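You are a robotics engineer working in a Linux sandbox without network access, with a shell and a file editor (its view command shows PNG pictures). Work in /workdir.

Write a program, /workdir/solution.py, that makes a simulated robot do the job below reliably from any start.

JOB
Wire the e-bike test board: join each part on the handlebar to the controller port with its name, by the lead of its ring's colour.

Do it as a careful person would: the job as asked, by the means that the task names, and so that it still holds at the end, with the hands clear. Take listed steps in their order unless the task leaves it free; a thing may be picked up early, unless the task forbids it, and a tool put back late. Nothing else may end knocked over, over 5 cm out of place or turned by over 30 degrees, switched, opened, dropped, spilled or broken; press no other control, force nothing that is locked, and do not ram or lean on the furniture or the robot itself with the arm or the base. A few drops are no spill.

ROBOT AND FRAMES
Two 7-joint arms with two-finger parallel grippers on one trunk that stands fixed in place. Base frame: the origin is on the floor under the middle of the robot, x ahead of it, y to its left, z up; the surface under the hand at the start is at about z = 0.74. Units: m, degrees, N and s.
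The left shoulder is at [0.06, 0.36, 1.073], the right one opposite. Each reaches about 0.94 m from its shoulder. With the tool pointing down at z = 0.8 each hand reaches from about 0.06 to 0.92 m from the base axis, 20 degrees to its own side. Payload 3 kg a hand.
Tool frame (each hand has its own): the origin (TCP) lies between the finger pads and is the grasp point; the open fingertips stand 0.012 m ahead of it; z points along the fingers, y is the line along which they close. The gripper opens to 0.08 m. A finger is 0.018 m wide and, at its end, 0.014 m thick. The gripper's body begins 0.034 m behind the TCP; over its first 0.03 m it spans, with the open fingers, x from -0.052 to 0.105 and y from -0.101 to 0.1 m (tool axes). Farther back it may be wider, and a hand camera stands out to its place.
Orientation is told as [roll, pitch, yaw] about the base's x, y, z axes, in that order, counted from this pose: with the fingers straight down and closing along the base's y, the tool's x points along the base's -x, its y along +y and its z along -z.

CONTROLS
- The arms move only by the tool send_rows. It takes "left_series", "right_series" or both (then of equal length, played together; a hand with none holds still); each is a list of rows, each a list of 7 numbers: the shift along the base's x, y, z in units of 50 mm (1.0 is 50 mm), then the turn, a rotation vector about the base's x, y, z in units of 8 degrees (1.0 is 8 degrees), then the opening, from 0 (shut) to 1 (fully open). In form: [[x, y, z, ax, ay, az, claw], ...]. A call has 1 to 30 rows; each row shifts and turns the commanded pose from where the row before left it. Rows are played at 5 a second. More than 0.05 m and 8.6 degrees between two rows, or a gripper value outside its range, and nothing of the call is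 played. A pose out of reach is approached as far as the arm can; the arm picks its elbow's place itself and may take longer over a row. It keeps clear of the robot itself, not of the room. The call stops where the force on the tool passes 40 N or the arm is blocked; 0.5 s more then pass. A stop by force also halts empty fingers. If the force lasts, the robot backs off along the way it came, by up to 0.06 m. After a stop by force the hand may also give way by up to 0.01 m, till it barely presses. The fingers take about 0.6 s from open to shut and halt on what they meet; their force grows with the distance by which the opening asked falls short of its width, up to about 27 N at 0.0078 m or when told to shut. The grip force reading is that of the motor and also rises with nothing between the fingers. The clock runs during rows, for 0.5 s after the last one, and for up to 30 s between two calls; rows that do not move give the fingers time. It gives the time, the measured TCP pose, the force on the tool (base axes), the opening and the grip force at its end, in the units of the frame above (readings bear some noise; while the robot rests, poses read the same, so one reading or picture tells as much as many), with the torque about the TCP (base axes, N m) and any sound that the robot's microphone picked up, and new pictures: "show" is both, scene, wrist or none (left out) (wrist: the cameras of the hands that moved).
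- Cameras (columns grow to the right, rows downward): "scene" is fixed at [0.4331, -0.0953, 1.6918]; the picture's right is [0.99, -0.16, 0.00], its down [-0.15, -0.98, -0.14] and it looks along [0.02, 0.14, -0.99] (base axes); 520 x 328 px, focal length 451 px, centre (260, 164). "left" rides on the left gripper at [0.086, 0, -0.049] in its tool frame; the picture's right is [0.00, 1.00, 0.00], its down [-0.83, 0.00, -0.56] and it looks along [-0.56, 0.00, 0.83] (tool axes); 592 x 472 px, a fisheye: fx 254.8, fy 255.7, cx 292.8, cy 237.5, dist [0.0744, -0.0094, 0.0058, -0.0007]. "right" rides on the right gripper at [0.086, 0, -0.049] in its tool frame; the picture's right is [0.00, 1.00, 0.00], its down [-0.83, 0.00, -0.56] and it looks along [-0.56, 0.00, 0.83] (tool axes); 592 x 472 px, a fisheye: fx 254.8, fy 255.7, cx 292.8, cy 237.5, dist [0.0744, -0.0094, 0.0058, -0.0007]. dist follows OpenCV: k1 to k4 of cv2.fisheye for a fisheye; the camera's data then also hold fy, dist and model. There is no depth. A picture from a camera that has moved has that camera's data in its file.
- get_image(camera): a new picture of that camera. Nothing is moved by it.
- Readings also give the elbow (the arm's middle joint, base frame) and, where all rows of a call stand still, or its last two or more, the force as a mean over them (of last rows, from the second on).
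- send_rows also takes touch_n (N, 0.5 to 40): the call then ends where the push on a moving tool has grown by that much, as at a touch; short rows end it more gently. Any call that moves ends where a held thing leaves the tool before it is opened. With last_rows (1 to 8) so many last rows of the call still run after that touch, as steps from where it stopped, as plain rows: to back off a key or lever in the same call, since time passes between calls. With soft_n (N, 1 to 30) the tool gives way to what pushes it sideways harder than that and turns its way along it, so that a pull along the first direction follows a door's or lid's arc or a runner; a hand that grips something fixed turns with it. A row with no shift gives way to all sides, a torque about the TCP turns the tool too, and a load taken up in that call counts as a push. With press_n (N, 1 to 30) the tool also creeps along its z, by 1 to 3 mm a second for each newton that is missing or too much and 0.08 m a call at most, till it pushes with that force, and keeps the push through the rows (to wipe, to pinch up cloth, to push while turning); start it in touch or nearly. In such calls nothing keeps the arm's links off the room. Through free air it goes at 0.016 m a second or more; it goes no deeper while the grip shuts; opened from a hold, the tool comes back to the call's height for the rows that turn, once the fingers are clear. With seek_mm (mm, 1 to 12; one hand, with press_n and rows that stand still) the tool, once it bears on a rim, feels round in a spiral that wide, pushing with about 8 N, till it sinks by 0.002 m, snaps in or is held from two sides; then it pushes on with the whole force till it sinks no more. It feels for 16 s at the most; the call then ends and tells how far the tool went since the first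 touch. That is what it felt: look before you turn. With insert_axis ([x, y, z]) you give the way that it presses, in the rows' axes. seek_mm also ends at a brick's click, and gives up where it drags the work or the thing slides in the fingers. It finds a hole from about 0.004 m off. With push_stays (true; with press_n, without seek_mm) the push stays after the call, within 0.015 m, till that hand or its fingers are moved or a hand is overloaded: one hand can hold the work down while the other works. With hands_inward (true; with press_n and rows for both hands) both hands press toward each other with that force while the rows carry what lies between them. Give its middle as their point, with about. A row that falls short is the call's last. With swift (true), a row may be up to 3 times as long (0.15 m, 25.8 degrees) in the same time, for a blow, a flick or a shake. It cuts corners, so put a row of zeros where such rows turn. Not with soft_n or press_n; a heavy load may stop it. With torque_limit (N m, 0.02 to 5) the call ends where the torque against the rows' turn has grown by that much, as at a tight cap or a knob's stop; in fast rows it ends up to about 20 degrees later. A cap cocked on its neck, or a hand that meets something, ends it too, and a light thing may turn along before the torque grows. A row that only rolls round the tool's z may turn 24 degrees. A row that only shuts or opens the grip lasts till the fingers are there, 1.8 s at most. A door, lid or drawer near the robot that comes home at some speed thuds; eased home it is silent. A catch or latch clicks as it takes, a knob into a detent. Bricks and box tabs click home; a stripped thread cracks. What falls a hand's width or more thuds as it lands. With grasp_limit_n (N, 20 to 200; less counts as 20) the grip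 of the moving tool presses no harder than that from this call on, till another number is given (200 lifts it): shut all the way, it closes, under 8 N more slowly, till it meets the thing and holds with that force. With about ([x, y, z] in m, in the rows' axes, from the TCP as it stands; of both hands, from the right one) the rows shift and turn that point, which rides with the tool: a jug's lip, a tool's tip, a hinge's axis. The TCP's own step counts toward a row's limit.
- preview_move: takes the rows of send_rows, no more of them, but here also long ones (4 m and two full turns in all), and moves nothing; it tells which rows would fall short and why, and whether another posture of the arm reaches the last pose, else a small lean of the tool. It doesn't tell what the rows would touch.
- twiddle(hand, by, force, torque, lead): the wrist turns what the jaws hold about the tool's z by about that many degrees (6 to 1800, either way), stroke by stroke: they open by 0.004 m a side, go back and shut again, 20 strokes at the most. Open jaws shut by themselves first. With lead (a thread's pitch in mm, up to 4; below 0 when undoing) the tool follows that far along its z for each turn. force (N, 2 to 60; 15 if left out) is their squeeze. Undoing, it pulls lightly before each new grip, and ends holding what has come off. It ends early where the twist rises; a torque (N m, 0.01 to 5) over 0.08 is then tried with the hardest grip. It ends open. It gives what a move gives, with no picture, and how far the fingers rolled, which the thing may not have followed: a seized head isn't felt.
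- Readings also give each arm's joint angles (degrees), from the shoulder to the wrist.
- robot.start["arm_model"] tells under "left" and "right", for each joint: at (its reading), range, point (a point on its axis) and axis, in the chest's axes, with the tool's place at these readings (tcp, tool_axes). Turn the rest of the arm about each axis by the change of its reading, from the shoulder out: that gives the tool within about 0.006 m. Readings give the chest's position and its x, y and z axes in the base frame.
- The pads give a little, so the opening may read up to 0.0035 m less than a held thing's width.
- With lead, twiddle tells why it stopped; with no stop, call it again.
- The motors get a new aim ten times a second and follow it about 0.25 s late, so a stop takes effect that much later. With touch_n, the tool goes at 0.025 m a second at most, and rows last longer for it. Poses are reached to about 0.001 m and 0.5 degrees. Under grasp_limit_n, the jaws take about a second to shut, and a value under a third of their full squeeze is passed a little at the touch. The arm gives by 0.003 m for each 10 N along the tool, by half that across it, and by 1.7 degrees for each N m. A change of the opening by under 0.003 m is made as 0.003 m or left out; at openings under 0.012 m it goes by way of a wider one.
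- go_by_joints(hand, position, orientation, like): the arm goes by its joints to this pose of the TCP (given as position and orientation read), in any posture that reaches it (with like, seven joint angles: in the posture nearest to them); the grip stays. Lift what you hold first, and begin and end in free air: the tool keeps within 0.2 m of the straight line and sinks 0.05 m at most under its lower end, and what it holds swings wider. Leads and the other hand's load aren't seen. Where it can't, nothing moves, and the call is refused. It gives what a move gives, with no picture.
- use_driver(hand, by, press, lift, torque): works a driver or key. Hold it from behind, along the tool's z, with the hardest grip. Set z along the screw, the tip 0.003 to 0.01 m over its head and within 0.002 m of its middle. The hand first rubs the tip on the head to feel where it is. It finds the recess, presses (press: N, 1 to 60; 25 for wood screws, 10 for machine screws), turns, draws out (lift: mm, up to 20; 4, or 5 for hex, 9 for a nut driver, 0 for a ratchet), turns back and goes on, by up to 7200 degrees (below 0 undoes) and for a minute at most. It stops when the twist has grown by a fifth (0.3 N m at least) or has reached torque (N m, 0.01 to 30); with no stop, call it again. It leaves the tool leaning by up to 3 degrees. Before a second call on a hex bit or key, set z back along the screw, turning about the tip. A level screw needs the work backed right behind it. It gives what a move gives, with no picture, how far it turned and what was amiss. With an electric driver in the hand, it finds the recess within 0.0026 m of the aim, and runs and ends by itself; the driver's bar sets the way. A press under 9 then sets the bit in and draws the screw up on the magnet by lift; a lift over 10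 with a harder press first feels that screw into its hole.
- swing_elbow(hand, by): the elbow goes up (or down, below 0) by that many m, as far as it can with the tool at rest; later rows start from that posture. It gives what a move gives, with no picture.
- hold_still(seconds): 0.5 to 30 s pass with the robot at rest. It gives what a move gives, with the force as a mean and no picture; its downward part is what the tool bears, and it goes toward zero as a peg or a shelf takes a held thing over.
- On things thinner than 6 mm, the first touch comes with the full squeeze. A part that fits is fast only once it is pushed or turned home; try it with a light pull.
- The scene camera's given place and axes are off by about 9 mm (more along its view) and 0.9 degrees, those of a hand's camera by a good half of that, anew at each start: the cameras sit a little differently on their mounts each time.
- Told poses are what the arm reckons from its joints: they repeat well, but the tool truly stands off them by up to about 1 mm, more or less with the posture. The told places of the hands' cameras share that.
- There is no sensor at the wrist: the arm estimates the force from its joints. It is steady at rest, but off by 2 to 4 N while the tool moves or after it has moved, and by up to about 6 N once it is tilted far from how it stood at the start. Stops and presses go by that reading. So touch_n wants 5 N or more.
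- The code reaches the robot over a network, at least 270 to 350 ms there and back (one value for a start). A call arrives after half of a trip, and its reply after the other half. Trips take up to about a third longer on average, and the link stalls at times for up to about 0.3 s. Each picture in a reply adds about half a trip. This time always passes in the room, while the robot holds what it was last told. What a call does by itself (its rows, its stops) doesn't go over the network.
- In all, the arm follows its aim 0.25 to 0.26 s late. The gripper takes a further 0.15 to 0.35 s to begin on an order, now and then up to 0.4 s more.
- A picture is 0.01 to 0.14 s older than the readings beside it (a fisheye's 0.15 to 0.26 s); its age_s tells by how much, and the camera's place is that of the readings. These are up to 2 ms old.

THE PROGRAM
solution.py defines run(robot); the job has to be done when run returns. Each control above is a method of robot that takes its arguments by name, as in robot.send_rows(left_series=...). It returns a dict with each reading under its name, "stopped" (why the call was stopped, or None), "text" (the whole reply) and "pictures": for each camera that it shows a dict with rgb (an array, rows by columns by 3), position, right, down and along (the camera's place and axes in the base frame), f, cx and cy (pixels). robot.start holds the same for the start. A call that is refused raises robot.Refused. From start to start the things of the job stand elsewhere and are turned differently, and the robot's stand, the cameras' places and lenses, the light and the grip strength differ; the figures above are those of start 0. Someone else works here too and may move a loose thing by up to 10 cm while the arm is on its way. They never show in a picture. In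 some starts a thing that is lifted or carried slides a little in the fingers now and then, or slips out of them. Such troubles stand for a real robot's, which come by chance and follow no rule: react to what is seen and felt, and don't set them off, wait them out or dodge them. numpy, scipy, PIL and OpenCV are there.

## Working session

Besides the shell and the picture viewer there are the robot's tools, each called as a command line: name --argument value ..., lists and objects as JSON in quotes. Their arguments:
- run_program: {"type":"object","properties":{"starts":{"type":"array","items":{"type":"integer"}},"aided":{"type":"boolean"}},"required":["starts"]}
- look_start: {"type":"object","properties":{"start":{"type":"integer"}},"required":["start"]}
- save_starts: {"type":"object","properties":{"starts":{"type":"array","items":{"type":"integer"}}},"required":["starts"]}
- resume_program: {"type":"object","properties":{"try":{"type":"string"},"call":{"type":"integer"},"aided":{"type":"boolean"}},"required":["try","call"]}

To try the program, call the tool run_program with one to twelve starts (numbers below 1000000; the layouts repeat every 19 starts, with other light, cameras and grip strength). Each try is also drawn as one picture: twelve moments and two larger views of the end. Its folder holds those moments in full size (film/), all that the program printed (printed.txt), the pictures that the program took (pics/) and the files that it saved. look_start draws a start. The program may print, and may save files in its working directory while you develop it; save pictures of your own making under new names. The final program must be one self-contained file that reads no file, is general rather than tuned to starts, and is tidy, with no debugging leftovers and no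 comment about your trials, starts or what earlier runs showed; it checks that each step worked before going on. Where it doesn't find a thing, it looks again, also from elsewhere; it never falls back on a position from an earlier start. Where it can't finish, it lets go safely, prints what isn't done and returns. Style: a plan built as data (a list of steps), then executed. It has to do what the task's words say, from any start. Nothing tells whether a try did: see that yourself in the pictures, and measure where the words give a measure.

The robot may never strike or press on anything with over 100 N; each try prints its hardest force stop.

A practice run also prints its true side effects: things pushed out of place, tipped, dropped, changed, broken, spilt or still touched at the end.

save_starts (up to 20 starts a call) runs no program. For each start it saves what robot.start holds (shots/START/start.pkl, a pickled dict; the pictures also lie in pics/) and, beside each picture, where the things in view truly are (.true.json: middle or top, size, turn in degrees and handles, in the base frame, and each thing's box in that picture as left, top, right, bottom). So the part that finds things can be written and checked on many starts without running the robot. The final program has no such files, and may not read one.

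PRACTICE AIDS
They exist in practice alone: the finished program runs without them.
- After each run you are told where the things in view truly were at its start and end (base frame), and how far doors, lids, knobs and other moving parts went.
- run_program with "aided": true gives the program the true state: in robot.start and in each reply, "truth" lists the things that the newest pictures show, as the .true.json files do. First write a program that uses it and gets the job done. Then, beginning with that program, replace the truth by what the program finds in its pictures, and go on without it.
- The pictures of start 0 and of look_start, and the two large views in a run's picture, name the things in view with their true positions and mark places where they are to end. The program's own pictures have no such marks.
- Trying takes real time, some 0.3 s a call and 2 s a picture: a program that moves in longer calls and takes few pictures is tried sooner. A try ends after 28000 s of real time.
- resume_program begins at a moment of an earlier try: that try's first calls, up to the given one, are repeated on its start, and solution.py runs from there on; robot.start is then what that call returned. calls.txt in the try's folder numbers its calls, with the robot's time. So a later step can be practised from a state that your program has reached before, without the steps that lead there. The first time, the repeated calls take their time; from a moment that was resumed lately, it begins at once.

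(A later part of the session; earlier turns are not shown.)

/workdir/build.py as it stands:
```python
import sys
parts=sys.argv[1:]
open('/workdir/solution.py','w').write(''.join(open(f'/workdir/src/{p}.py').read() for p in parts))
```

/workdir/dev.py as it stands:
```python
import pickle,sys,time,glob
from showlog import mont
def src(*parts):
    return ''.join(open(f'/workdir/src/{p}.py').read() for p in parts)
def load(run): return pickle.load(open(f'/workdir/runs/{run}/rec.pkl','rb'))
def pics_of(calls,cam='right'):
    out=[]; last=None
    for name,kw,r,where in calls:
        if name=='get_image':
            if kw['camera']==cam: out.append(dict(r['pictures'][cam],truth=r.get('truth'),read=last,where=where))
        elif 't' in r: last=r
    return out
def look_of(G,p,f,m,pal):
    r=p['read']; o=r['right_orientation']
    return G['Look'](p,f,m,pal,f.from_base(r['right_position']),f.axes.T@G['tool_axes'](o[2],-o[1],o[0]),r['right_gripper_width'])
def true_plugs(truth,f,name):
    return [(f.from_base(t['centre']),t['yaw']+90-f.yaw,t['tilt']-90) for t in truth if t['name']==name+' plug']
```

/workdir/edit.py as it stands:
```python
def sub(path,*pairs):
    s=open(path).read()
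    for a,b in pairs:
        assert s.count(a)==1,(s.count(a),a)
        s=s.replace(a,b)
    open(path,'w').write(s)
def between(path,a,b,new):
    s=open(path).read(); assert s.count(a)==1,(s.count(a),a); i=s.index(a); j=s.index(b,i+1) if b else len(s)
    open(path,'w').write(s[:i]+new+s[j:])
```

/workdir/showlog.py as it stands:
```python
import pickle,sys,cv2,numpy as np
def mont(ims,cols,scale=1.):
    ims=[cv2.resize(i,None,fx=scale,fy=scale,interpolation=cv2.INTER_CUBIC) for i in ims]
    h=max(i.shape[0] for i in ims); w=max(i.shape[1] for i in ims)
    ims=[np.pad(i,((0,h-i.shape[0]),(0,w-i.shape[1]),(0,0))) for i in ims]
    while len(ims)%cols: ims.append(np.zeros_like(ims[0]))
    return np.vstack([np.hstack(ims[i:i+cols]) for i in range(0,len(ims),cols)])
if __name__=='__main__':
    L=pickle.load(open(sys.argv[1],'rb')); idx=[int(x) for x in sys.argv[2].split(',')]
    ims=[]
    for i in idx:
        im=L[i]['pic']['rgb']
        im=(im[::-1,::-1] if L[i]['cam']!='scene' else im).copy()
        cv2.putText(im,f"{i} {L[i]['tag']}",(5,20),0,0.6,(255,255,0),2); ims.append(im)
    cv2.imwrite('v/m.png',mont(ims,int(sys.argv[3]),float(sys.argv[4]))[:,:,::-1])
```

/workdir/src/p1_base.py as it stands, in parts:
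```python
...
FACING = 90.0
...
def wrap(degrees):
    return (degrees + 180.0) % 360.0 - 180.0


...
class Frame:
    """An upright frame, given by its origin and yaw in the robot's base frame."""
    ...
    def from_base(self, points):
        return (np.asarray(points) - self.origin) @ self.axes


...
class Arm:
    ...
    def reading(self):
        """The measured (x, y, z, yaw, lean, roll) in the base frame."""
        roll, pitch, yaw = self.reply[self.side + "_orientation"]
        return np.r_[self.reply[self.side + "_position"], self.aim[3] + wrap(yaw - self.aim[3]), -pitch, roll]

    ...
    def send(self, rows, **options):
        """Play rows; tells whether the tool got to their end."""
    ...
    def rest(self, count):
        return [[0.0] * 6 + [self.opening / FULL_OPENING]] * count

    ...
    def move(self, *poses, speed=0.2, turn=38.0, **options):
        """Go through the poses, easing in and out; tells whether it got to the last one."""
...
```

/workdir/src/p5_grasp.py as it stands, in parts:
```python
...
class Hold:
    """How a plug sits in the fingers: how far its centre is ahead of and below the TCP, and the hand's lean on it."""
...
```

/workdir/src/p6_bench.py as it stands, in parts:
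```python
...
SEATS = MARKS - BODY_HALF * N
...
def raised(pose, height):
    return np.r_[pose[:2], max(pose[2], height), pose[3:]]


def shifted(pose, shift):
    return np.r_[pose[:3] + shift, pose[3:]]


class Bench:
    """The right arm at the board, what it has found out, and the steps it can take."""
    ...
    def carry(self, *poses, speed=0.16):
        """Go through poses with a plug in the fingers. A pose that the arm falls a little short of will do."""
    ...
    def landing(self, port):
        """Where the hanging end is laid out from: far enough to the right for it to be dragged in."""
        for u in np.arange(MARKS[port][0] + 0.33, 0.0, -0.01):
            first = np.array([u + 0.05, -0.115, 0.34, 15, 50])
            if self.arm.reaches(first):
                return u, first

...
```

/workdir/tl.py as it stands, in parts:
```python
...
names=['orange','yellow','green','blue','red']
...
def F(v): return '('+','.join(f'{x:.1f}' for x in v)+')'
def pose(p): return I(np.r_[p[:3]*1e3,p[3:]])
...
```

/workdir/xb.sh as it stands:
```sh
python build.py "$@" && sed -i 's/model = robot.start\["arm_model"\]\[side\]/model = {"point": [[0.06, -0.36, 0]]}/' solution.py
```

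View /workdir/runs/017_start0/film.png

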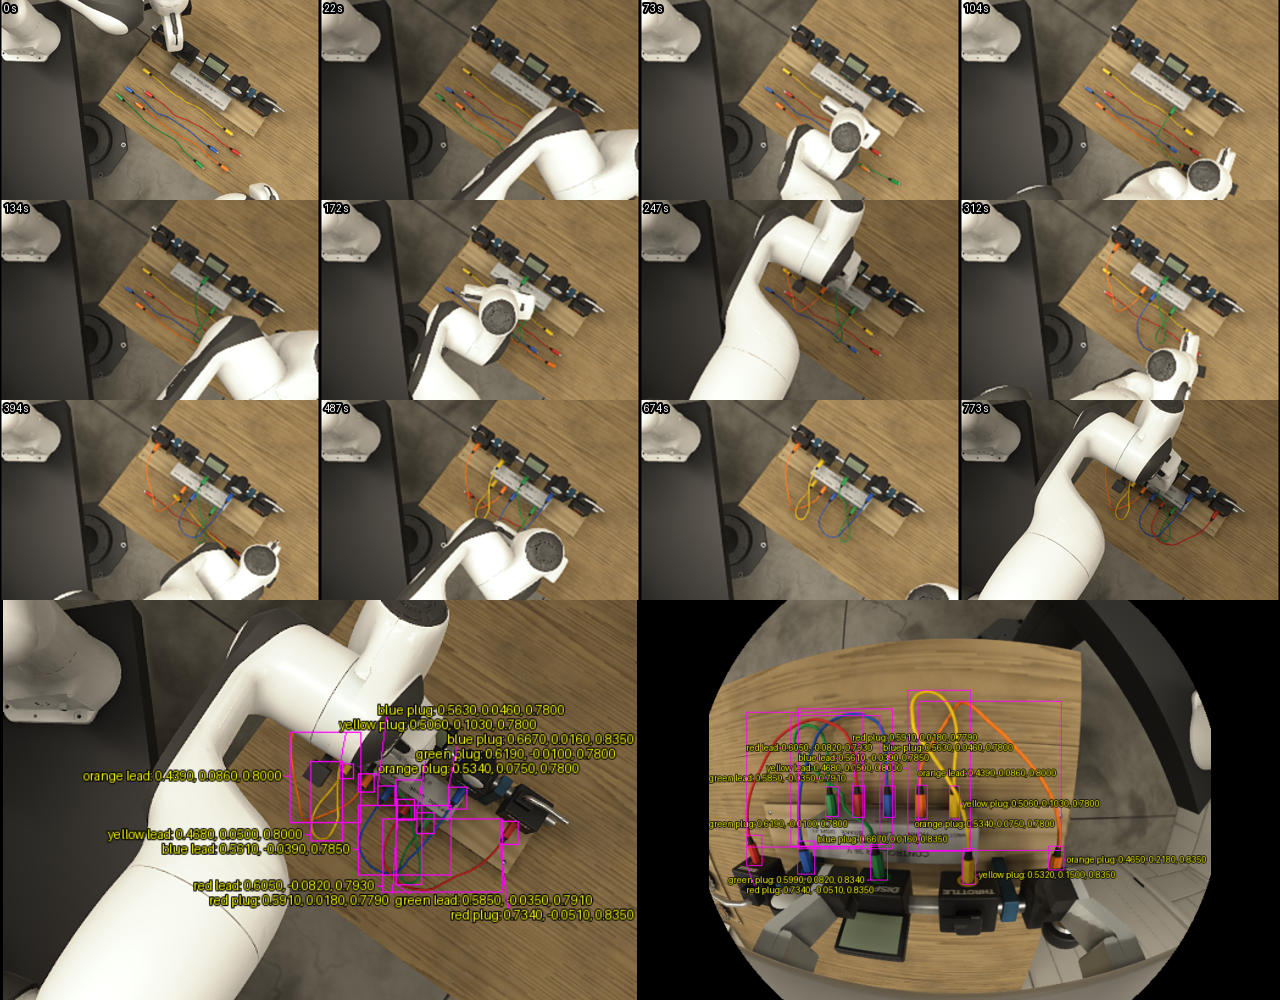

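```bash
cd /workdir && python - <<'EOF'
from dev import *
for s in (9,0,2,6,1):
    st,calls,notes=load(f'017_start{s}')
    fr=[n for n in notes if n[1]=='scene'][0]
    print(s,fr[3],fr[4].round(4))
EOF
cat > src/x_lay2.py <<'EOF'

def note(*a): pass
def run(robot):
    b = Bench(robot); arm = b.arm; f = arm.frame = Frame((0.5717, 0.0563, 0.74), -45); arm.opening = 0.0
    def show(tag):
        truth = robot.get_image(camera='scene')['truth']
        ps = [(f.from_base(t['centre']), wrap(t['yaw'] + 135), t['tilt'] - 90) for t in truth if t['name'] == 'green plug']
        ps = [p for p in ps if np.linalg.norm(p[0] - arm.pose[:3]) > 0.03]
        print(tag, (arm.pose[:3] * 1e3).round(), ' '.join('%d,%d,%d h%d p%d' % (*(p[0] * 1e3), p[1], p[2]) for p in ps))
    u, end = b.landing(4)
    show('end')
    b.carry(raised(end, 0.372), speed=0.03); show('raised')
    b.carry((u + 0.035, -0.085, 0.366, 50, 50), (u, -0.07, 0.358, 90, 50), speed=0.04); show('turned')
    for p in ((u - 0.05, -0.065, 0.35, 105, 48), (u - 0.11, -0.06, 0.34, 120, 45), (u - 0.22, -0.065, 0.27, 140, 30), (u - 0.31, -0.065, 0.18, 140, 20), (u - 0.33, -0.055, 0.15, 115, 20)):
        b.carry(p, speed=0.11); show('lay')
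EOF
sh xb.sh p1_base p2_board p3_read p4_leads p5_grasp p6_bench x_lay2; sed -n 22,28p runs/017_start9/calls.txt | cut -c1-150
```

```text
9 (array([0.57340075, 0.05487904, 0.74006418]), -45.07281576146263) [-0.0019 -0.0017  0.0119 -0.0018  0.0046 -0.0069]
0 (array([0.57312358, 0.05604963, 0.73965643]), -44.88084477111476) [ 0.0025  0.0034  0.0101 -0.0012  0.0032 -0.0073]
2 (array([0.57164797, 0.05588153, 0.73952524]), -45.00457650990657) [ 0.0029  0.0002  0.0055 -0.0079 -0.0008 -0.0048]
6 (array([0.53795651, 0.09072857, 0.74045194]), -44.90101917347736) [-0.0011 -0.0043 -0.0087  0.0006  0.0033  0.0001]
1 (array([0.53669565, 0.0921741 , 0.7395287 ]), -44.945686671829534) [ 0.0077 -0.003   0.0041  0.0024 -0.0056  0.0079]
22 47.6 s send_rows
23 49.7 s send_rows
24 53.8 s send_rows
25 56.2 s send_rows
26 59.5 s send_rows
27 65.0 s send_rows
28 67.5 s send_rows
```

resume_program --try "017_start9" --call 24 --aided true

```text
start 9: the program ran to its end; ended at 75 s after 15 calls; force stops 0; side effects: eb green lead b is still touched; picture: runs/018_start9/film.png
truly, at the start (base frame, m): orange lead middle [0.591, -0.058, 0.743]; orange plug middle [0.488, 0.087, 0.747], turned 33.0 degrees; orange plug middle [0.696, -0.201, 0.746], turned -144.0 degrees; yellow lead middle [0.53, 0.035, 0.743]; yellow plug middle [0.41, 0.165, 0.746], turned 42.0 degrees; yellow plug middle [0.651, -0.095, 0.746], turned -137.0 degrees; green lead middle [0.471, -0.098, 0.743]; green plug middle [0.34, 0.022, 0.746], turned 47.0 degrees; green plug middle [0.601, -0.219, 0.746], turned -133.0 degrees; blue lead middle [0.494, -0.044, 0.743]; blue plug middle [0.371, 0.084, 0.746], turned 44.0 degrees; blue plug middle [0.618, -0.172, 0.746], turned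 -136.0 degrees; red lead middle [0.511, -0.012, 0.743]; red plug middle [0.387, 0.116, 0.746], turned 44.0 degrees; red plug middle [0.635, -0.139, 0.746], turned -136.0 degrees
truly, at the end (base frame, m): orange lead middle [0.591, -0.058, 0.743]; orange plug middle [0.488, 0.087, 0.747], turned 33.0 degrees; orange plug middle [0.696, -0.201, 0.746], turned -144.0 degrees; yellow lead middle [0.53, 0.035, 0.743]; yellow plug middle [0.41, 0.165, 0.746], turned 42.0 degrees; yellow plug middle [0.651, -0.095, 0.746], turned -137.0 degrees; green lead middle [0.612, -0.169, 0.804]; green plug middle [0.725, -0.277, 0.747], turned -123.0 degrees; green plug middle [0.59, -0.035, 0.88], turned -20.0 degrees; blue lead middle [0.494, -0.044, 0.743]; blue plug middle [0.371, 0.084, 0.746], turned 44.0 degrees; blue plug middle [0.618, -0.172, 0.746], turned -136.0 degrees; red lead middle [0.511, -0.012, 0.743]; red plug middle [0.387, 0.116, 0.746], turned 44.0 degrees; red plug middle [0.635, -0.139, 0.746], turned -136.0 degrees
end [ 462. -116.  341.] 378,-131,22 h-169 p-68
raised [ 461. -115.  371.] 411,-125,29 h-170 p-88
turned [411. -71. 357.] 405,-129,23 h-105 p-79
lay [361. -66. 350.] 398,-129,22 h-105 p-66
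lay [301. -61. 340.] 392,-125,20 h-87 p-55
lay [190. -66. 270.] 382,-125,11 h-24 p-24
lay [100. -66. 180.] 390,-120,11 h-6 p-23
lay [ 80. -55. 150.] 344,-127,7 h12 p0
```

```bash
cd /workdir && cat > src/x_lay2.py <<'EOF'

def note(*a): pass
def run(robot):
    b = Bench(robot); arm = b.arm; f = arm.frame = Frame((0.5734, 0.0549, 0.74), -45.07); arm.opening = 0.0
    def show(tag):
        truth = robot.get_image(camera='scene')['truth']
        ps = [(f.from_base(t['centre']), wrap(t['yaw'] + 135), t['tilt'] - 90) for t in truth if t['name'] == 'green plug']
        ps = [p for p in ps if np.linalg.norm(p[0] - arm.pose[:3]) > 0.03]
        print(tag, (arm.pose[:3] * 1e3).round(), ' '.join('%d,%d,%d h%d p%d' % (*(p[0] * 1e3), p[1], p[2]) for p in ps))
    u, end = b.landing(4)
    b.carry(raised(end, 0.372), speed=0.03)
    b.carry((u + 0.035, -0.085, 0.366, 50, 50), (u, -0.07, 0.358, 90, 50), speed=0.04); show('turned')
    b.carry((u - 0.11, -0.06, 0.34, 120, 45), (u - 0.22, -0.065, 0.27, 140, 30), (u - 0.31, -0.065, 0.18, 140, 20),
                   (u - 0.33, -0.055, 0.15, 115, 20), speed=0.11); show('laid')
    front = np.array([0.081, -0.044, 0.05, 90, 20])
    b.carry(shifted(raised(front, 0.15), -0.01 * N), shifted(front, 0.04 * Z)); show('over')
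    b.carry(front, speed=0.06); show('front'); show('front')
EOF
sh xb.sh p1_base p2_board p3_read p4_leads p5_grasp p6_bench x_lay2
```

```text
(no output)
```

resume_program --try "017_start9" --call 24 --aided true

```text
start 9: the program ran to its end; ended at 73 s after 10 calls; force stops 0; side effects: eb green lead b is still touched; picture: runs/019_start9/film.png
truly, at the start (base frame, m): orange lead middle [0.591, -0.058, 0.743]; orange plug middle [0.488, 0.087, 0.747], turned 33.0 degrees; orange plug middle [0.696, -0.201, 0.746], turned -144.0 degrees; yellow lead middle [0.53, 0.035, 0.743]; yellow plug middle [0.41, 0.165, 0.746], turned 42.0 degrees; yellow plug middle [0.651, -0.095, 0.746], turned -137.0 degrees; green lead middle [0.471, -0.098, 0.743]; green plug middle [0.34, 0.022, 0.746], turned 47.0 degrees; green plug middle [0.601, -0.219, 0.746], turned -133.0 degrees; blue lead middle [0.494, -0.044, 0.743]; blue plug middle [0.371, 0.084, 0.746], turned 44.0 degrees; blue plug middle [0.618, -0.172, 0.746], turned -136.0 degrees; red lead middle [0.511, -0.012, 0.743]; red plug middle [0.387, 0.116, 0.746], turned 44.0 degrees; red plug middle [0.635, -0.139, 0.746], turned -136.0 degrees
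truly, at the end (base frame, m): orange lead middle [0.591, -0.058, 0.743]; orange plug middle [0.488, 0.087, 0.747], turned 33.0 degrees; orange plug middle [0.696, -0.201, 0.746], turned -144.0 degrees; yellow lead middle [0.53, 0.035, 0.743]; yellow plug middle [0.41, 0.165, 0.746], turned 42.0 degrees; yellow plug middle [0.651, -0.095, 0.746], turned -137.0 degrees; green lead middle [0.592, -0.161, 0.752]; green plug middle [0.714, -0.27, 0.747], turned -121.0 degrees; green plug middle [0.603, -0.03, 0.78], turned -45.0 degrees; blue lead middle [0.494, -0.044, 0.743]; blue plug middle [0.371, 0.084, 0.746], turned 44.0 degrees; blue plug middle [0.618, -0.172, 0.746], turned -136.0 degrees; red lead middle [0.511, -0.012, 0.743]; red plug middle [0.387, 0.116, 0.746], turned 44.0 degrees; red plug middle [0.635, -0.139, 0.746], turned -136.0 degrees
turned [411. -71. 358.] 405,-131,23 h-108 p-79
laid [ 81. -55. 150.] 343,-128,7 h12 p0
over [ 82. -44.  90.] 328,-132,7 h11 p0
front [ 82. -44.  50.] 329,-129,7 h14 p0
front [ 82. -44.  50.] 329,-129,7 h14 p0
```

```bash
cd /workdir && sed -i "s/; show('turned')//" src/x_lay2.py && sh xb.sh p1_base p2_board p3_read p4_leads p5_grasp p6_bench x_lay2; cat runs/019_start9/calls.txt | tail -12
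```

```text
23 49.7 s send_rows
24 53.8 s send_rows
25 56.2 s send_rows
26 59.5 s send_rows
27 59.9 s get_image
28 65.6 s send_rows
29 66.0 s get_image
30 68.7 s send_rows
31 69.0 s get_image
32 71.3 s send_rows
33 71.7 s get_image
34 72.2 s get_image
```

resume_program --try "017_start9" --call 24 --aided true

```text
start 9: the program ran to its end; ended at 72 s after 9 calls; force stops 0; side effects: eb green lead b is still touched; picture: runs/020_start9/film.png
truly, at the start (base frame, m): orange lead middle [0.591, -0.058, 0.743]; orange plug middle [0.488, 0.087, 0.747], turned 33.0 degrees; orange plug middle [0.696, -0.201, 0.746], turned -144.0 degrees; yellow lead middle [0.53, 0.035, 0.743]; yellow plug middle [0.41, 0.165, 0.746], turned 42.0 degrees; yellow plug middle [0.651, -0.095, 0.746], turned -137.0 degrees; green lead middle [0.471, -0.098, 0.743]; green plug middle [0.34, 0.022, 0.746], turned 47.0 degrees; green plug middle [0.601, -0.219, 0.746], turned -133.0 degrees; blue lead middle [0.494, -0.044, 0.743]; blue plug middle [0.371, 0.084, 0.746], turned 44.0 degrees; blue plug middle [0.618, -0.172, 0.746], turned -136.0 degrees; red lead middle [0.511, -0.012, 0.743]; red plug middle [0.387, 0.116, 0.746], turned 44.0 degrees; red plug middle [0.635, -0.139, 0.746], turned -136.0 degrees
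truly, at the end (base frame, m): orange lead middle [0.591, -0.058, 0.743]; orange plug middle [0.488, 0.087, 0.747], turned 33.0 degrees; orange plug middle [0.696, -0.201, 0.746], turned -144.0 degrees; yellow lead middle [0.53, 0.035, 0.743]; yellow plug middle [0.41, 0.165, 0.746], turned 42.0 degrees; yellow plug middle [0.651, -0.095, 0.746], turned -137.0 degrees; green lead middle [0.59, -0.163, 0.752]; green plug middle [0.709, -0.275, 0.747], turned -120.0 degrees; green plug middle [0.603, -0.031, 0.78], turned -45.0 degrees; blue lead middle [0.494, -0.044, 0.743]; blue plug middle [0.371, 0.084, 0.746], turned 44.0 degrees; blue plug middle [0.618, -0.172, 0.746], turned -136.0 degrees; red lead middle [0.511, -0.012, 0.743]; red plug middle [0.387, 0.116, 0.746], turned 44.0 degrees; red plug middle [0.635, -0.139, 0.746], turned -136.0 degrees
laid [ 81. -55. 150.] 368,-134,11 h-9 p-24
over [ 82. -44.  90.] 329,-139,7 h11 p0
front [ 82. -44.  49.] 329,-136,7 h15 p0
front [ 82. -44.  49.] 329,-136,7 h15 p0
```

```bash
cd /workdir && cat > src/x_see.py <<'EOF'

def run(robot):
    f = Frame((0.5734, 0.0549, 0.74), -45.07)
    for i in range(5):
        truth = robot.get_image(camera='scene')['truth']
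        ps = [(f.from_base(t['centre']), wrap(t['yaw'] + 135), t['tilt'] - 90) for t in truth if t['name'] == 'green plug']
        print(' '.join('%d,%d,%d h%d p%d' % (*(p[0] * 1e3), p[1], p[2]) for p in ps))
EOF
sh xb.sh p1_base x_see
```

```text
(no output)
```

resume_program --try "017_start9" --call 27 --aided true

```text
start 9: the program ran to its end; ended at 68 s after 5 calls; force stops 0; side effects: eb green lead b is still touched; picture: runs/021_start9/film.png
truly, at the start (base frame, m): orange lead middle [0.591, -0.058, 0.743]; orange plug middle [0.488, 0.087, 0.747], turned 33.0 degrees; orange plug middle [0.696, -0.201, 0.746], turned -144.0 degrees; yellow lead middle [0.53, 0.035, 0.743]; yellow plug middle [0.41, 0.165, 0.746], turned 42.0 degrees; yellow plug middle [0.651, -0.095, 0.746], turned -137.0 degrees; green lead middle [0.471, -0.098, 0.743]; green plug middle [0.34, 0.022, 0.746], turned 47.0 degrees; green plug middle [0.601, -0.219, 0.746], turned -133.0 degrees; blue lead middle [0.494, -0.044, 0.743]; blue plug middle [0.371, 0.084, 0.746], turned 44.0 degrees; blue plug middle [0.618, -0.172, 0.746], turned -136.0 degrees; red lead middle [0.511, -0.012, 0.743]; red plug middle [0.387, 0.116, 0.746], turned 44.0 degrees; red plug middle [0.635, -0.139, 0.746], turned -136.0 degrees
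truly, at the end (base frame, m): orange lead middle [0.591, -0.058, 0.743]; orange plug middle [0.488, 0.087, 0.747], turned 33.0 degrees; orange plug middle [0.696, -0.201, 0.746], turned -144.0 degrees; yellow lead middle [0.53, 0.035, 0.743]; yellow plug middle [0.41, 0.165, 0.746], turned 42.0 degrees; yellow plug middle [0.651, -0.095, 0.746], turned -137.0 degrees; green lead middle [0.631, -0.179, 0.82]; green plug middle [0.741, -0.299, 0.751], turned -145.0 degrees; green plug middle [0.593, -0.037, 0.881], turned -21.0 degrees; blue lead middle [0.494, -0.044, 0.743]; blue plug middle [0.371, 0.084, 0.746], turned 44.0 degrees; blue plug middle [0.618, -0.172, 0.746], turned -136.0 degrees; red lead middle [0.511, -0.012, 0.743]; red plug middle [0.387, 0.116, 0.746], turned 44.0 degrees; red plug middle [0.635, -0.139, 0.746], turned -136.0 degrees
368,-131,11 h-10 p-24 78,-51,141 h114 p0
368,-131,11 h-10 p-24 78,-51,141 h114 p0
368,-131,11 h-10 p-24 78,-51,141 h114 p0
368,-131,11 h-10 p-24 78,-51,141 h114 p0
368,-131,11 h-10 p-24 78,-51,141 h114 p0
```

resume_program --try "017_start9" --call 28 --aided true

```text
start 9: the program ran to its end; ended at 71 s after 5 calls; force stops 0; side effects: eb green lead b is still touched; picture: runs/022_start9/film.png
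truly, at the start (base frame, m): orange lead middle [0.591, -0.058, 0.743]; orange plug middle [0.488, 0.087, 0.747], turned 33.0 degrees; orange plug middle [0.696, -0.201, 0.746], turned -144.0 degrees; yellow lead middle [0.53, 0.035, 0.743]; yellow plug middle [0.41, 0.165, 0.746], turned 42.0 degrees; yellow plug middle [0.651, -0.095, 0.746], turned -137.0 degrees; green lead middle [0.471, -0.098, 0.743]; green plug middle [0.34, 0.022, 0.746], turned 47.0 degrees; green plug middle [0.601, -0.219, 0.746], turned -133.0 degrees; blue lead middle [0.494, -0.044, 0.743]; blue plug middle [0.371, 0.084, 0.746], turned 44.0 degrees; blue plug middle [0.618, -0.172, 0.746], turned -136.0 degrees; red lead middle [0.511, -0.012, 0.743]; red plug middle [0.387, 0.116, 0.746], turned 44.0 degrees; red plug middle [0.635, -0.139, 0.746], turned -136.0 degrees
truly, at the end (base frame, m): orange lead middle [0.591, -0.058, 0.743]; orange plug middle [0.488, 0.087, 0.747], turned 33.0 degrees; orange plug middle [0.696, -0.201, 0.746], turned -144.0 degrees; yellow lead middle [0.53, 0.035, 0.743]; yellow plug middle [0.41, 0.165, 0.746], turned 42.0 degrees; yellow plug middle [0.651, -0.095, 0.746], turned -137.0 degrees; green lead middle [0.498, -0.134, 0.744]; green plug middle [0.439, -0.173, 0.597], turned 118.0 degrees; green plug middle [0.602, -0.03, 0.82], turned -45.0 degrees; blue lead middle [0.494, -0.044, 0.743]; blue plug middle [0.371, 0.084, 0.746], turned 44.0 degrees; blue plug middle [0.618, -0.172, 0.746], turned -136.0 degrees; red lead middle [0.511, -0.012, 0.743]; red plug middle [0.387, 0.116, 0.746], turned 44.0 degrees; red plug middle [0.635, -0.139, 0.746], turned -136.0 degrees
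262,-240,-82 h-46 p-70 80,-39,79 h90 p0
94,-250,-145 h-111 p-84 80,-39,79 h90 p0
38,-254,-136 h-115 p-70 80,-39,79 h90 p0
103,-253,-144 h-99 p-81 80,-39,79 h90 p0
111,-247,-144 h-107 p-77 80,-39,79 h90 p0
```

```bash
cd /workdir && cat > src/x_lay2.py <<'EOF'

def note(*a): pass
def run(robot):
    b = Bench(robot); arm = b.arm; f = arm.frame = Frame((0.5734, 0.0549, 0.74), -45.07); arm.opening = 0.0
    def show():
        truth = robot.get_image(camera='scene')['truth']
        ps = [(f.from_base(t['centre']), wrap(t['yaw'] + 135), t['tilt'] - 90) for t in truth if t['name'] == 'green plug']
        ps = [p for p in ps if np.linalg.norm(p[0] - arm.pose[:3]) > 0.03]
        return ' '.join('%d,%d,%d h%d p%d' % (*(p[0] * 1e3), p[1], p[2]) for p in ps)
    u, end = b.landing(4); up = 0.08
    for heading, n in ((140, -0.065), (160, -0.085), (115, -0.05)):
        for over in (0.02, 0.04, 0.06):
            b.carry(raised(end, 0.372), speed=0.03)
            b.carry((u + 0.035, -0.085, 0.366, 50, 50), (u, -0.07, 0.358, 90, 50), speed=0.04)
            b.carry((u - 0.11, -0.06, 0.34, min(heading, 120), 45), (u - 0.22, -0.065, 0.27, min(heading, 140), 30), (u - 0.31, n, 0.18, heading, 20),
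                    (up - over, n, 0.15, heading, 20), speed=0.11); a = show()
            front = np.array([0.081, -0.044, 0.05, 90, 20])
            b.carry(shifted(raised(front, 0.15), -0.01 * N)); c = show()
            b.carry(front, speed=0.1); print(heading, over, a, '|', c, '|', show())
            b.carry((up, -0.05, 0.2, 90, 20), (up + 0.06, -0.05, 0.40, 70, 50), (up + 0.1, -0.1, 0.345, 15, 50), end)
EOF
sh xb.sh p1_base p2_board p3_read p4_leads p5_grasp p6_bench x_lay2
```

```text
(no output)
```

resume_program --try "017_start9" --call 24 --aided true

```text
start 9: the program ran to its end; ended at 281 s after 83 calls; force stops 0; side effects: eb green lead b is still touched; picture: runs/023_start9/film.png
truly, at the start (base frame, m): orange lead middle [0.591, -0.058, 0.743]; orange plug middle [0.488, 0.087, 0.747], turned 33.0 degrees; orange plug middle [0.696, -0.201, 0.746], turned -144.0 degrees; yellow lead middle [0.53, 0.035, 0.743]; yellow plug middle [0.41, 0.165, 0.746], turned 42.0 degrees; yellow plug middle [0.651, -0.095, 0.746], turned -137.0 degrees; green lead middle [0.471, -0.098, 0.743]; green plug middle [0.34, 0.022, 0.746], turned 47.0 degrees; green plug middle [0.601, -0.219, 0.746], turned -133.0 degrees; blue lead middle [0.494, -0.044, 0.743]; blue plug middle [0.371, 0.084, 0.746], turned 44.0 degrees; blue plug middle [0.618, -0.172, 0.746], turned -136.0 degrees; red lead middle [0.511, -0.012, 0.743]; red plug middle [0.387, 0.116, 0.746], turned 44.0 degrees; red plug middle [0.635, -0.139, 0.746], turned -136.0 degrees
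truly, at the end (base frame, m): orange lead middle [0.591, -0.058, 0.743]; orange plug middle [0.488, 0.086, 0.747], turned 33.0 degrees; orange plug middle [0.696, -0.201, 0.747], turned -144.0 degrees; yellow lead middle [0.53, 0.035, 0.743]; yellow plug middle [0.41, 0.165, 0.747], turned 42.0 degrees; yellow plug middle [0.651, -0.096, 0.747], turned -137.0 degrees; green lead middle [0.759, -0.31, 0.92]; green plug middle [0.713, -0.259, 0.759], turned 50.0 degrees; green plug middle [0.826, -0.354, 1.07], turned -122.0 degrees; blue lead middle [0.496, -0.042, 0.743]; blue plug middle [0.371, 0.084, 0.747], turned 44.0 degrees; blue plug middle [0.621, -0.168, 0.747], turned -138.0 degrees; red lead middle [0.514, -0.009, 0.743]; red plug middle [0.387, 0.116, 0.747], turned 44.0 degrees; red plug middle [0.637, -0.137, 0.747], turned -141.0 degrees; thirteen-tooth cog middle [1.047, -0.276, 0.761], turned -45.0 degrees
140 0.02 349,-123,7 h4 p0 | 326,-132,7 h10 p0 | 326,-129,7 h16 p0
140 0.04 330,-122,7 h4 p0 | 330,-125,7 h7 p0 | 330,-122,7 h16 p0
140 0.06 312,-122,7 h5 p0 | 314,-127,7 h9 p0 | 315,-122,7 h24 p0
160 0.02 365,-119,7 h1 p0 | 332,-132,7 h9 p0 | 332,-129,7 h14 p0
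160 0.04 346,-115,7 h2 p0 | 333,-124,7 h11 p0 | 332,-120,7 h16 p0
160 0.06 322,-113,7 h2 p0 | 325,-120,7 h9 p0 | 325,-115,7 h20 p0
115 0.02 323,-125,7 h11 p0 | 324,-127,7 h11 p0 | 324,-123,7 h19 p0
115 0.04 303,-125,7 h12 p0 | 304,-127,7 h12 p0 | 305,-123,7 h29 p0
115 0.06 289,-125,7 h10 p0 | 291,-129,7 h15 p0 | 292,-124,7 h34 p0
```

```bash
cd /workdir && cat > st.py <<'EOF'
from tl import *
# statistics of holds, seeks and hovers over runs
rows=[]
for run in sys.argv[1:]:
    run=run.replace('runs/','')
    st,calls,notes=load(run)
    fr=[n for n in notes if n[1]=='scene']; f=Frame(*fr[-1][3]); lead=None; out=[]
    for n in notes:
        i,k=n[:2]
        if k=='step': lead=n[2][2]
        if k=='hold':
            h,p,q=n[2:5]; c=calls[i-1][2]
            if 'truth' not in c: continue
            ts=true_plugs(c['truth'],f,names[lead]); t=min(ts,key=lambda t:np.linalg.norm(t[0]-p[:3]))
            d=np.array([t[0][0]-p[0],t[0][1]-p[1]-h['ahead'],p[2]-t[0][2]-h['below']])*1e3
            rows.append(np.r_[d,t[2],wrap(t[1]-90)])
            if abs(d).max()>2.6 or abs(t[2])>4 or abs(wrap(t[1]-90))>3: out.append(f'#{i} hold {F(d)} p{t[2]:.0f} h{t[1]:.0f}')
        if k=='hover':
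            g=n[2]; m=np.linalg.norm(n[3]['centre']-g['plug']['centre'])*1e3
            if m>4 or n[3]['score']<0.5: out.append(f"#{i} hover moved {m:.1f} s{n[3]['score']:.2f}")
    print(run,out)
rows=np.array(rows); print(len(rows),rows.mean(0),rows.std(0))
EOF
python st.py runs/017_* runs/011_*
```

```text
017_start0 ['#306 hold (0.2,-1.6,0.7) p6 h89']
017_start1 []
017_start2 ['#80 hold (0.5,0.7,0.2) p-5 h92', '#85 hold (0.1,0.8,0.5) p-5 h92', '#164 hold (0.2,1.4,-0.6) p3 h94', '#288 hold (0.6,1.7,-1.0) p6 h91']
017_start5 []
017_start6 ['#80 hold (-0.6,-2.1,1.9) p-6 h91']
017_start7 []
017_start8 []
017_start9 []
011_start0 []
011_start10 []
011_start3 ['#79 hold (0.1,-2.0,1.9) p-6 h90', '#84 hold (-0.3,-1.3,1.5) p-5 h90']
011_start4 ['#251 hold (0.6,2.7,1.0) p2 h89']
141 [ 0.1  0.  -0.3  0.3 -0. ] [0.4 1.1 0.7 1.7 0.6]
```

```bash
cd /workdir && cat > src/x_ins.py <<'EOF'

def note(*a): pass
def run(robot):
    b = Bench(robot); arm = b.arm; f = arm.frame = Frame((0.57165, 0.05588, 0.73953), -45.0); arm.opening = 0.0
    hold = Hold(0, 0.0059, 0.0085, 20.0); socket = 1
    axis = (f.axes @ N).tolist()
    def true():
        truth = robot.get_image(camera='right')['truth']
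        ps = [(f.from_base(t['centre']), wrap(t['yaw'] + 135), t['tilt'] - 90) for t in truth if t['name'] == 'orange plug']
        p = min(ps, key=lambda p: np.linalg.norm(p[0] - arm.pose[:3]))
        return '(%.1f,%.1f,%.1f) h%d p%d' % (*((p[0] - arm.pose[:3]) * 1e3), p[1], p[2])
    for du, dz in ((0, 0), (0.001, 0.001), (-0.001, -0.001), (0, 0.002), (0.002, 0), (-0.0015, 0.0015), (0, -0.002), (-0.003, 0), (0, 0.003), (0, 0)):
        home = hold.pose(SEATS[socket] + (du, 0, dz), FACING)
        arm.move(shifted(home, -0.014 * N), speed=0.03)
        t0 = arm.reply['t']
        arm.move(shifted(home, 0 * N), speed=0.005, touch_n=6)
        short = home[1] - arm.pose[1]; F1 = np.round(np.array(arm.reply['right_ft_force']) @ f.axes)
        heard = 'snap' in arm.reply['text']
        if not heard:
            if short < 0.006: arm.send(arm.rest(8), press_n=24, insert_axis=axis)
            else: arm.send(arm.rest(2), press_n=24, seek_mm=4, insert_axis=axis)
        arm.aim = arm.reading()
        print(du * 1e3, dz * 1e3, 'short %.1f' % (short * 1e3), F1, heard, 'snap' in arm.reply['text'], ((arm.pose - home)[:3] * 1e3).round(1), 't%.0f' % (arm.reply['t'] - t0), end=' ')
        arm.move(shifted(np.r_[arm.pose[:3], 90, 20], -0.025 * N), speed=0.02)
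        print('pop' in arm.reply['text'], true())
EOF
sh xb.sh p1_base p2_board p3_read p4_leads p5_grasp p6_bench x_ins
```

```text
(no output)
```

resume_program --try "017_start2" --call 74 --aided true

```text
start 2: the program ran to its end; ended at 324 s after 51 calls; force stops 0; side effects: eb orange lead b is still touched; picture: runs/024_start2/film.png
truly, at the start (base frame, m): orange lead middle [0.574, -0.065, 0.745]; orange plug middle [0.507, 0.099, 0.747], turned 22.0 degrees; orange plug middle [0.665, -0.217, 0.746], turned -142.0 degrees; yellow lead middle [0.554, 0.011, 0.744]; yellow plug middle [0.432, 0.14, 0.746], turned 41.0 degrees; yellow plug middle [0.664, -0.126, 0.747], turned -150.0 degrees; green lead middle [0.466, -0.101, 0.743]; green plug middle [0.336, 0.021, 0.746], turned 47.0 degrees; green plug middle [0.595, -0.223, 0.746], turned -133.0 degrees; blue lead middle [0.467, -0.01, 0.743]; blue plug middle [0.341, 0.115, 0.746], turned 45.0 degrees; blue plug middle [0.594, -0.135, 0.746], turned -135.0 degrees; red lead middle [0.6, -0.062, 0.743]; red plug middle [0.455, 0.037, 0.746], turned 50.0 degrees; red plug middle [0.743, -0.165, 0.746], turned -132.0 degrees
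truly, at the end (base frame, m): orange lead middle [0.41, -0.051, 0.725]; orange plug middle [0.364, -0.096, 0.583], turned 102.0 degrees; orange plug middle [0.515, 0.057, 0.781], turned -44.0 degrees; yellow lead middle [0.554, 0.01, 0.743]; yellow plug middle [0.433, 0.14, 0.747], turned 42.0 degrees; yellow plug middle [0.666, -0.126, 0.747], turned -148.0 degrees; green lead middle [0.566, -0.037, 0.796]; green plug middle [0.6, 0.083, 0.835], turned -44.0 degrees; green plug middle [0.619, -0.01, 0.78], turned -45.0 degrees; blue lead middle [0.467, -0.01, 0.743]; blue plug middle [0.341, 0.115, 0.746], turned 45.0 degrees; blue plug middle [0.594, -0.135, 0.746], turned -135.0 degrees; red lead middle [0.6, -0.063, 0.743]; red plug middle [0.455, 0.038, 0.747], turned 51.0 degrees; red plug middle [0.743, -0.166, 0.747], turned -127.0 degrees
0.0 0.0 short 6.6 [ 1. -1.  1.] False True [-0.2  0.9  0.5] t7 True (-0.6,6.6,-8.4) h90 p0
1.0 1.0 short 6.4 [ 1. -1. -1.] False False [-0.5 -3.6  2.1] t21 False (0.4,6.2,-9.5) h92 p-5
-1.0 -1.0 short 8.5 [ 0. -1.  1.] False True [1.4 1.  3.5] t12 True (0.7,5.5,-9.3) h92 p-3
0.0 2.0 short 6.1 [ 1. -0.  1.] False True [0.2 1.1 0.3] t7 True (0.4,5.3,-9.3) h91 p-3
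2.0 0.0 short 8.0 [ 1. -0.  2.] False True [-1.6  1.4  1.5] t7 True (0.2,5.3,-8.4) h91 p-1
-1.5 1.5 short 8.2 [ 4. -2.  1.] False True [1.6 1.6 0.5] t6 True (-0.1,5.2,-8.4) h90 p-1
0.0 -2.0 short 7.9 [ 3.  1. -0.] False True [0.1 1.4 3.2] t9 True (0.3,6.1,-9.0) h90 p0
-3.0 0.0 short 7.9 [2. 0. 0.] False True [3.1 1.7 1.2] t7 True (-0.1,5.8,-8.1) h90 p0
0.0 3.0 short 5.6 [ 0.  0. -3.] False True [ 0.2  1.6 -1.7] t6 False (0.2,5.6,-8.9) h90 p-1
0.0 0.0 short 7.1 [2. 0. 1.] False False [ 0.4 -2.6  0.7] t20 False (-0.4,4.9,-8.6) h91 p0
```

```bash
cd /workdir && python - <<'EOF'
from edit import *
sub('src/x_ins.py',("""        arm.move(shifted(home, 0 * N), speed=0.005, touch_n=6)
""","""        arm.send(arm.rest(10), press_n=10, insert_axis=axis)
"""),("arm.send(arm.rest(8), press_n=24","arm.send(arm.rest(6), press_n=24"),
("((0, 0), (0.001, 0.001), (-0.001, -0.001), (0, 0.002), (0.002, 0), (-0.0015, 0.0015), (0, -0.002), (-0.003, 0), (0, 0.003), (0, 0))",
"((0, 0), (0.001, 0.001), (-0.001, -0.001), (0, 0.002), (0.002, 0), (-0.0015, 0.0015), (0, -0.002), (-0.003, 0), (0, 0.003), (0, 0), (0, 0.0045), (0.004, 0.001), (0.001, 0))"))
EOF
sh xb.sh p1_base p2_board p3_read p4_leads p5_grasp p6_bench x_ins
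```

```text
(no output)
```

resume_program --try "017_start2" --call 74 --aided true

```text
start 2: the program ran to its end; ended at 323 s after 72 calls; force stops 0; side effects: eb orange lead b is still touched; picture: runs/025_start2/film.png
truly, at the start (base frame, m): orange lead middle [0.574, -0.065, 0.745]; orange plug middle [0.507, 0.099, 0.747], turned 22.0 degrees; orange plug middle [0.665, -0.217, 0.746], turned -142.0 degrees; yellow lead middle [0.554, 0.011, 0.744]; yellow plug middle [0.432, 0.14, 0.746], turned 41.0 degrees; yellow plug middle [0.664, -0.126, 0.747], turned -150.0 degrees; green lead middle [0.466, -0.101, 0.743]; green plug middle [0.336, 0.021, 0.746], turned 47.0 degrees; green plug middle [0.595, -0.223, 0.746], turned -133.0 degrees; blue lead middle [0.467, -0.01, 0.743]; blue plug middle [0.341, 0.115, 0.746], turned 45.0 degrees; blue plug middle [0.594, -0.135, 0.746], turned -135.0 degrees; red lead middle [0.6, -0.062, 0.743]; red plug middle [0.455, 0.037, 0.746], turned 50.0 degrees; red plug middle [0.743, -0.165, 0.746], turned -132.0 degrees
truly, at the end (base frame, m): orange lead middle [0.411, -0.05, 0.726]; orange plug middle [0.518, 0.057, 0.781], turned -44.0 degrees; yellow lead middle [0.554, 0.01, 0.743]; yellow plug middle [0.433, 0.14, 0.747], turned 42.0 degrees; yellow plug middle [0.666, -0.126, 0.747], turned -148.0 degrees; green lead middle [0.567, -0.037, 0.796]; green plug middle [0.6, 0.083, 0.835], turned -44.0 degrees; green plug middle [0.619, -0.01, 0.78], turned -45.0 degrees; blue lead middle [0.467, -0.01, 0.743]; blue plug middle [0.341, 0.115, 0.746], turned 45.0 degrees; blue plug middle [0.594, -0.135, 0.746], turned -135.0 degrees; red lead middle [0.6, -0.063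, 0.743]; red plug middle [0.455, 0.038, 0.747], turned 51.0 degrees; red plug middle [0.743, -0.166, 0.747], turned -127.0 degrees
0.0 0.0 short 5.0 [ 2. -8.  2.] False True [-0.   0.9  0.2] t5 False (0.3,6.8,-8.1) h90 p1
1.0 1.0 short 4.6 [  1. -10.   1.] False True [-0.9  1.1 -0.4] t5 False (-0.1,6.6,-8.6) h90 p0
-1.0 -1.0 short 8.1 [  2. -10.   4.] False True [0.9 1.1 1.6] t7 True (-0.0,5.9,-8.4) h90 p0
0.0 2.0 short 4.2 [ 0. -9.  2.] False True [ 0.1  1.  -1.7] t5 False (0.2,6.3,-8.2) h90 p0
2.0 0.0 short 4.4 [-2. -9.  4.] False True [-2.   0.9 -0. ] t5 False (0.5,5.6,-8.4) h90 p1
-1.5 1.5 short 4.0 [  1. -10.   2.] False True [ 1.5  1.1 -1.3] t5 False (0.6,6.1,-8.0) h90 p1
0.0 -2.0 short 8.0 [ 1. -8.  4.] False True [0.1 1.4 1.7] t7 True (0.1,5.0,-8.2) h89 p2
-3.0 0.0 short 8.5 [  0. -11.   3.] False True [ 2.8  1.4 -0.1] t7 True (-0.1,6.2,-7.4) h89 p2
0.0 3.0 short 4.0 [ 0. -9. -1.] False True [ 0.1  1.3 -2.5] t5 False (-0.1,5.9,-8.3) h90 p1
0.0 0.0 short 3.7 [ 2. -9.  2.] False True [-0.1  1.2 -0.1] t5 False (0.6,5.9,-8.2) h90 p1
0.0 4.5 short 8.4 [ 3. -9.  2.] False True [ 0.4  1.1 -2. ] t11 True (0.8,5.5,-8.6) h92 p-4
4.0 1.0 short 7.8 [  2. -10.   6.] False True [-3.4  1.1  1.1] t8 True (0.1,5.0,-8.5) h92 p-3
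1.0 0.0 short 7.1 [  2. -11.   4.] False True [-0.9  1.7  1.4] t7 True (0.6,5.5,-8.2) h91 p-1
```

```bash
cd /workdir && cat > src/x_ins.py <<'EOF'

def note(*a): pass
def run(robot):
    b = Bench(robot); arm = b.arm; f = arm.frame = Frame((0.57165, 0.05588, 0.73953), -45.0); arm.opening = 0.0
    hold = Hold(0, 0.0059, 0.0085, 20.0); socket = 1
    axis = (f.axes @ N).tolist()
    home = hold.pose(SEATS[socket] + (0.001, 0, 0.002), FACING)
    def go(tag, rows, **kw):
        arm.reply = robot.send_rows(right_series=rows, **kw)
        print(tag, ((arm.pose - home)[:3] * 1e3).round(1), arm.pose[3:].round(1), np.round(np.array(arm.reply['right_ft_force']) @ f.axes), [l[:150] for l in arm.reply['text'].split('\n') if not l.startswith(('left', 'right_', 'chest', 'right joints'))])
    arm.move(shifted(home, -0.014 * N), speed=0.03)
    go('rest', arm.rest(2))
    go('p10', arm.rest(10), press_n=10, insert_axis=axis)
    go('p24', arm.rest(6), press_n=24, insert_axis=axis)
    go('rest', arm.rest(2))
    arm.opening = 0.02
    go('open', arm.rest(3))
    go('rest', arm.rest(2))
EOF
sh xb.sh p1_base p2_board p3_read p4_leads p5_grasp p6_bench x_ins
```

```text
(no output)
```

resume_program --try "017_start2" --call 74

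```text
start 2: the program ran to its end; ended at 186 s after 7 calls; force stops 0; side effects: eb green lead is still touched; picture: runs/026_start2/film.png
truly, at the start (base frame, m): orange lead middle [0.574, -0.065, 0.745]; orange plug middle [0.507, 0.099, 0.747], turned 22.0 degrees; orange plug middle [0.665, -0.217, 0.746], turned -142.0 degrees; yellow lead middle [0.554, 0.011, 0.744]; yellow plug middle [0.432, 0.14, 0.746], turned 41.0 degrees; yellow plug middle [0.664, -0.126, 0.747], turned -150.0 degrees; green lead middle [0.466, -0.101, 0.743]; green plug middle [0.336, 0.021, 0.746], turned 47.0 degrees; green plug middle [0.595, -0.223, 0.746], turned -133.0 degrees; blue lead middle [0.467, -0.01, 0.743]; blue plug middle [0.341, 0.115, 0.746], turned 45.0 degrees; blue plug middle [0.594, -0.135, 0.746], turned -135.0 degrees; red lead middle [0.6, -0.062, 0.743]; red plug middle [0.455, 0.037, 0.746], turned 50.0 degrees; red plug middle [0.743, -0.165, 0.746], turned -132.0 degrees
truly, at the end (base frame, m): orange lead middle [0.429, -0.047, 0.736]; orange plug middle [0.534, 0.075, 0.78], turned -44.0 degrees; yellow lead middle [0.554, 0.01, 0.743]; yellow plug middle [0.433, 0.14, 0.747], turned 42.0 degrees; yellow plug middle [0.666, -0.126, 0.747], turned -148.0 degrees; green lead middle [0.568, -0.037, 0.794]; green plug middle [0.6, 0.083, 0.835], turned -45.0 degrees; green plug middle [0.619, -0.01, 0.78], turned -45.0 degrees; blue lead middle [0.467, -0.01, 0.743]; blue plug middle [0.341, 0.115, 0.746], turned 45.0 degrees; blue plug middle [0.594, -0.135, 0.746], turned -135.0 degrees; red lead middle [0.6, -0.063, 0.743]; red plug middle [0.455, 0.038, 0.747], turned 51.0 degrees; red plug middle [0.743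, -0.166, 0.747], turned -127.0 degrees
rest [ -0.4 -14.3   0.1] [89.8 20.4] [ 2. -1. -0.] ['t: 176.0']
p10 [-0.6 -4.8 -1.4] [90.1 19.8] [ 1. -8.  2.] ['t: 178.8']
p24 [-0.8  1.1 -1.3] [90.1 19.4] [  1. -25.   4.] ['t: 180.8', 'heard: snap']
rest [-0.8  1.1 -1.3] [90.1 19.4] [  1. -25.   4.] ['t: 182.1']
open [-0.8  0.9 -1.2] [90.1 19.5] [ 3. -1.  2.] ['t: 184.6']
rest [-0.8  0.9 -1.3] [90.1 19.5] [ 3. -1.  2.] ['t: 185.8']
```

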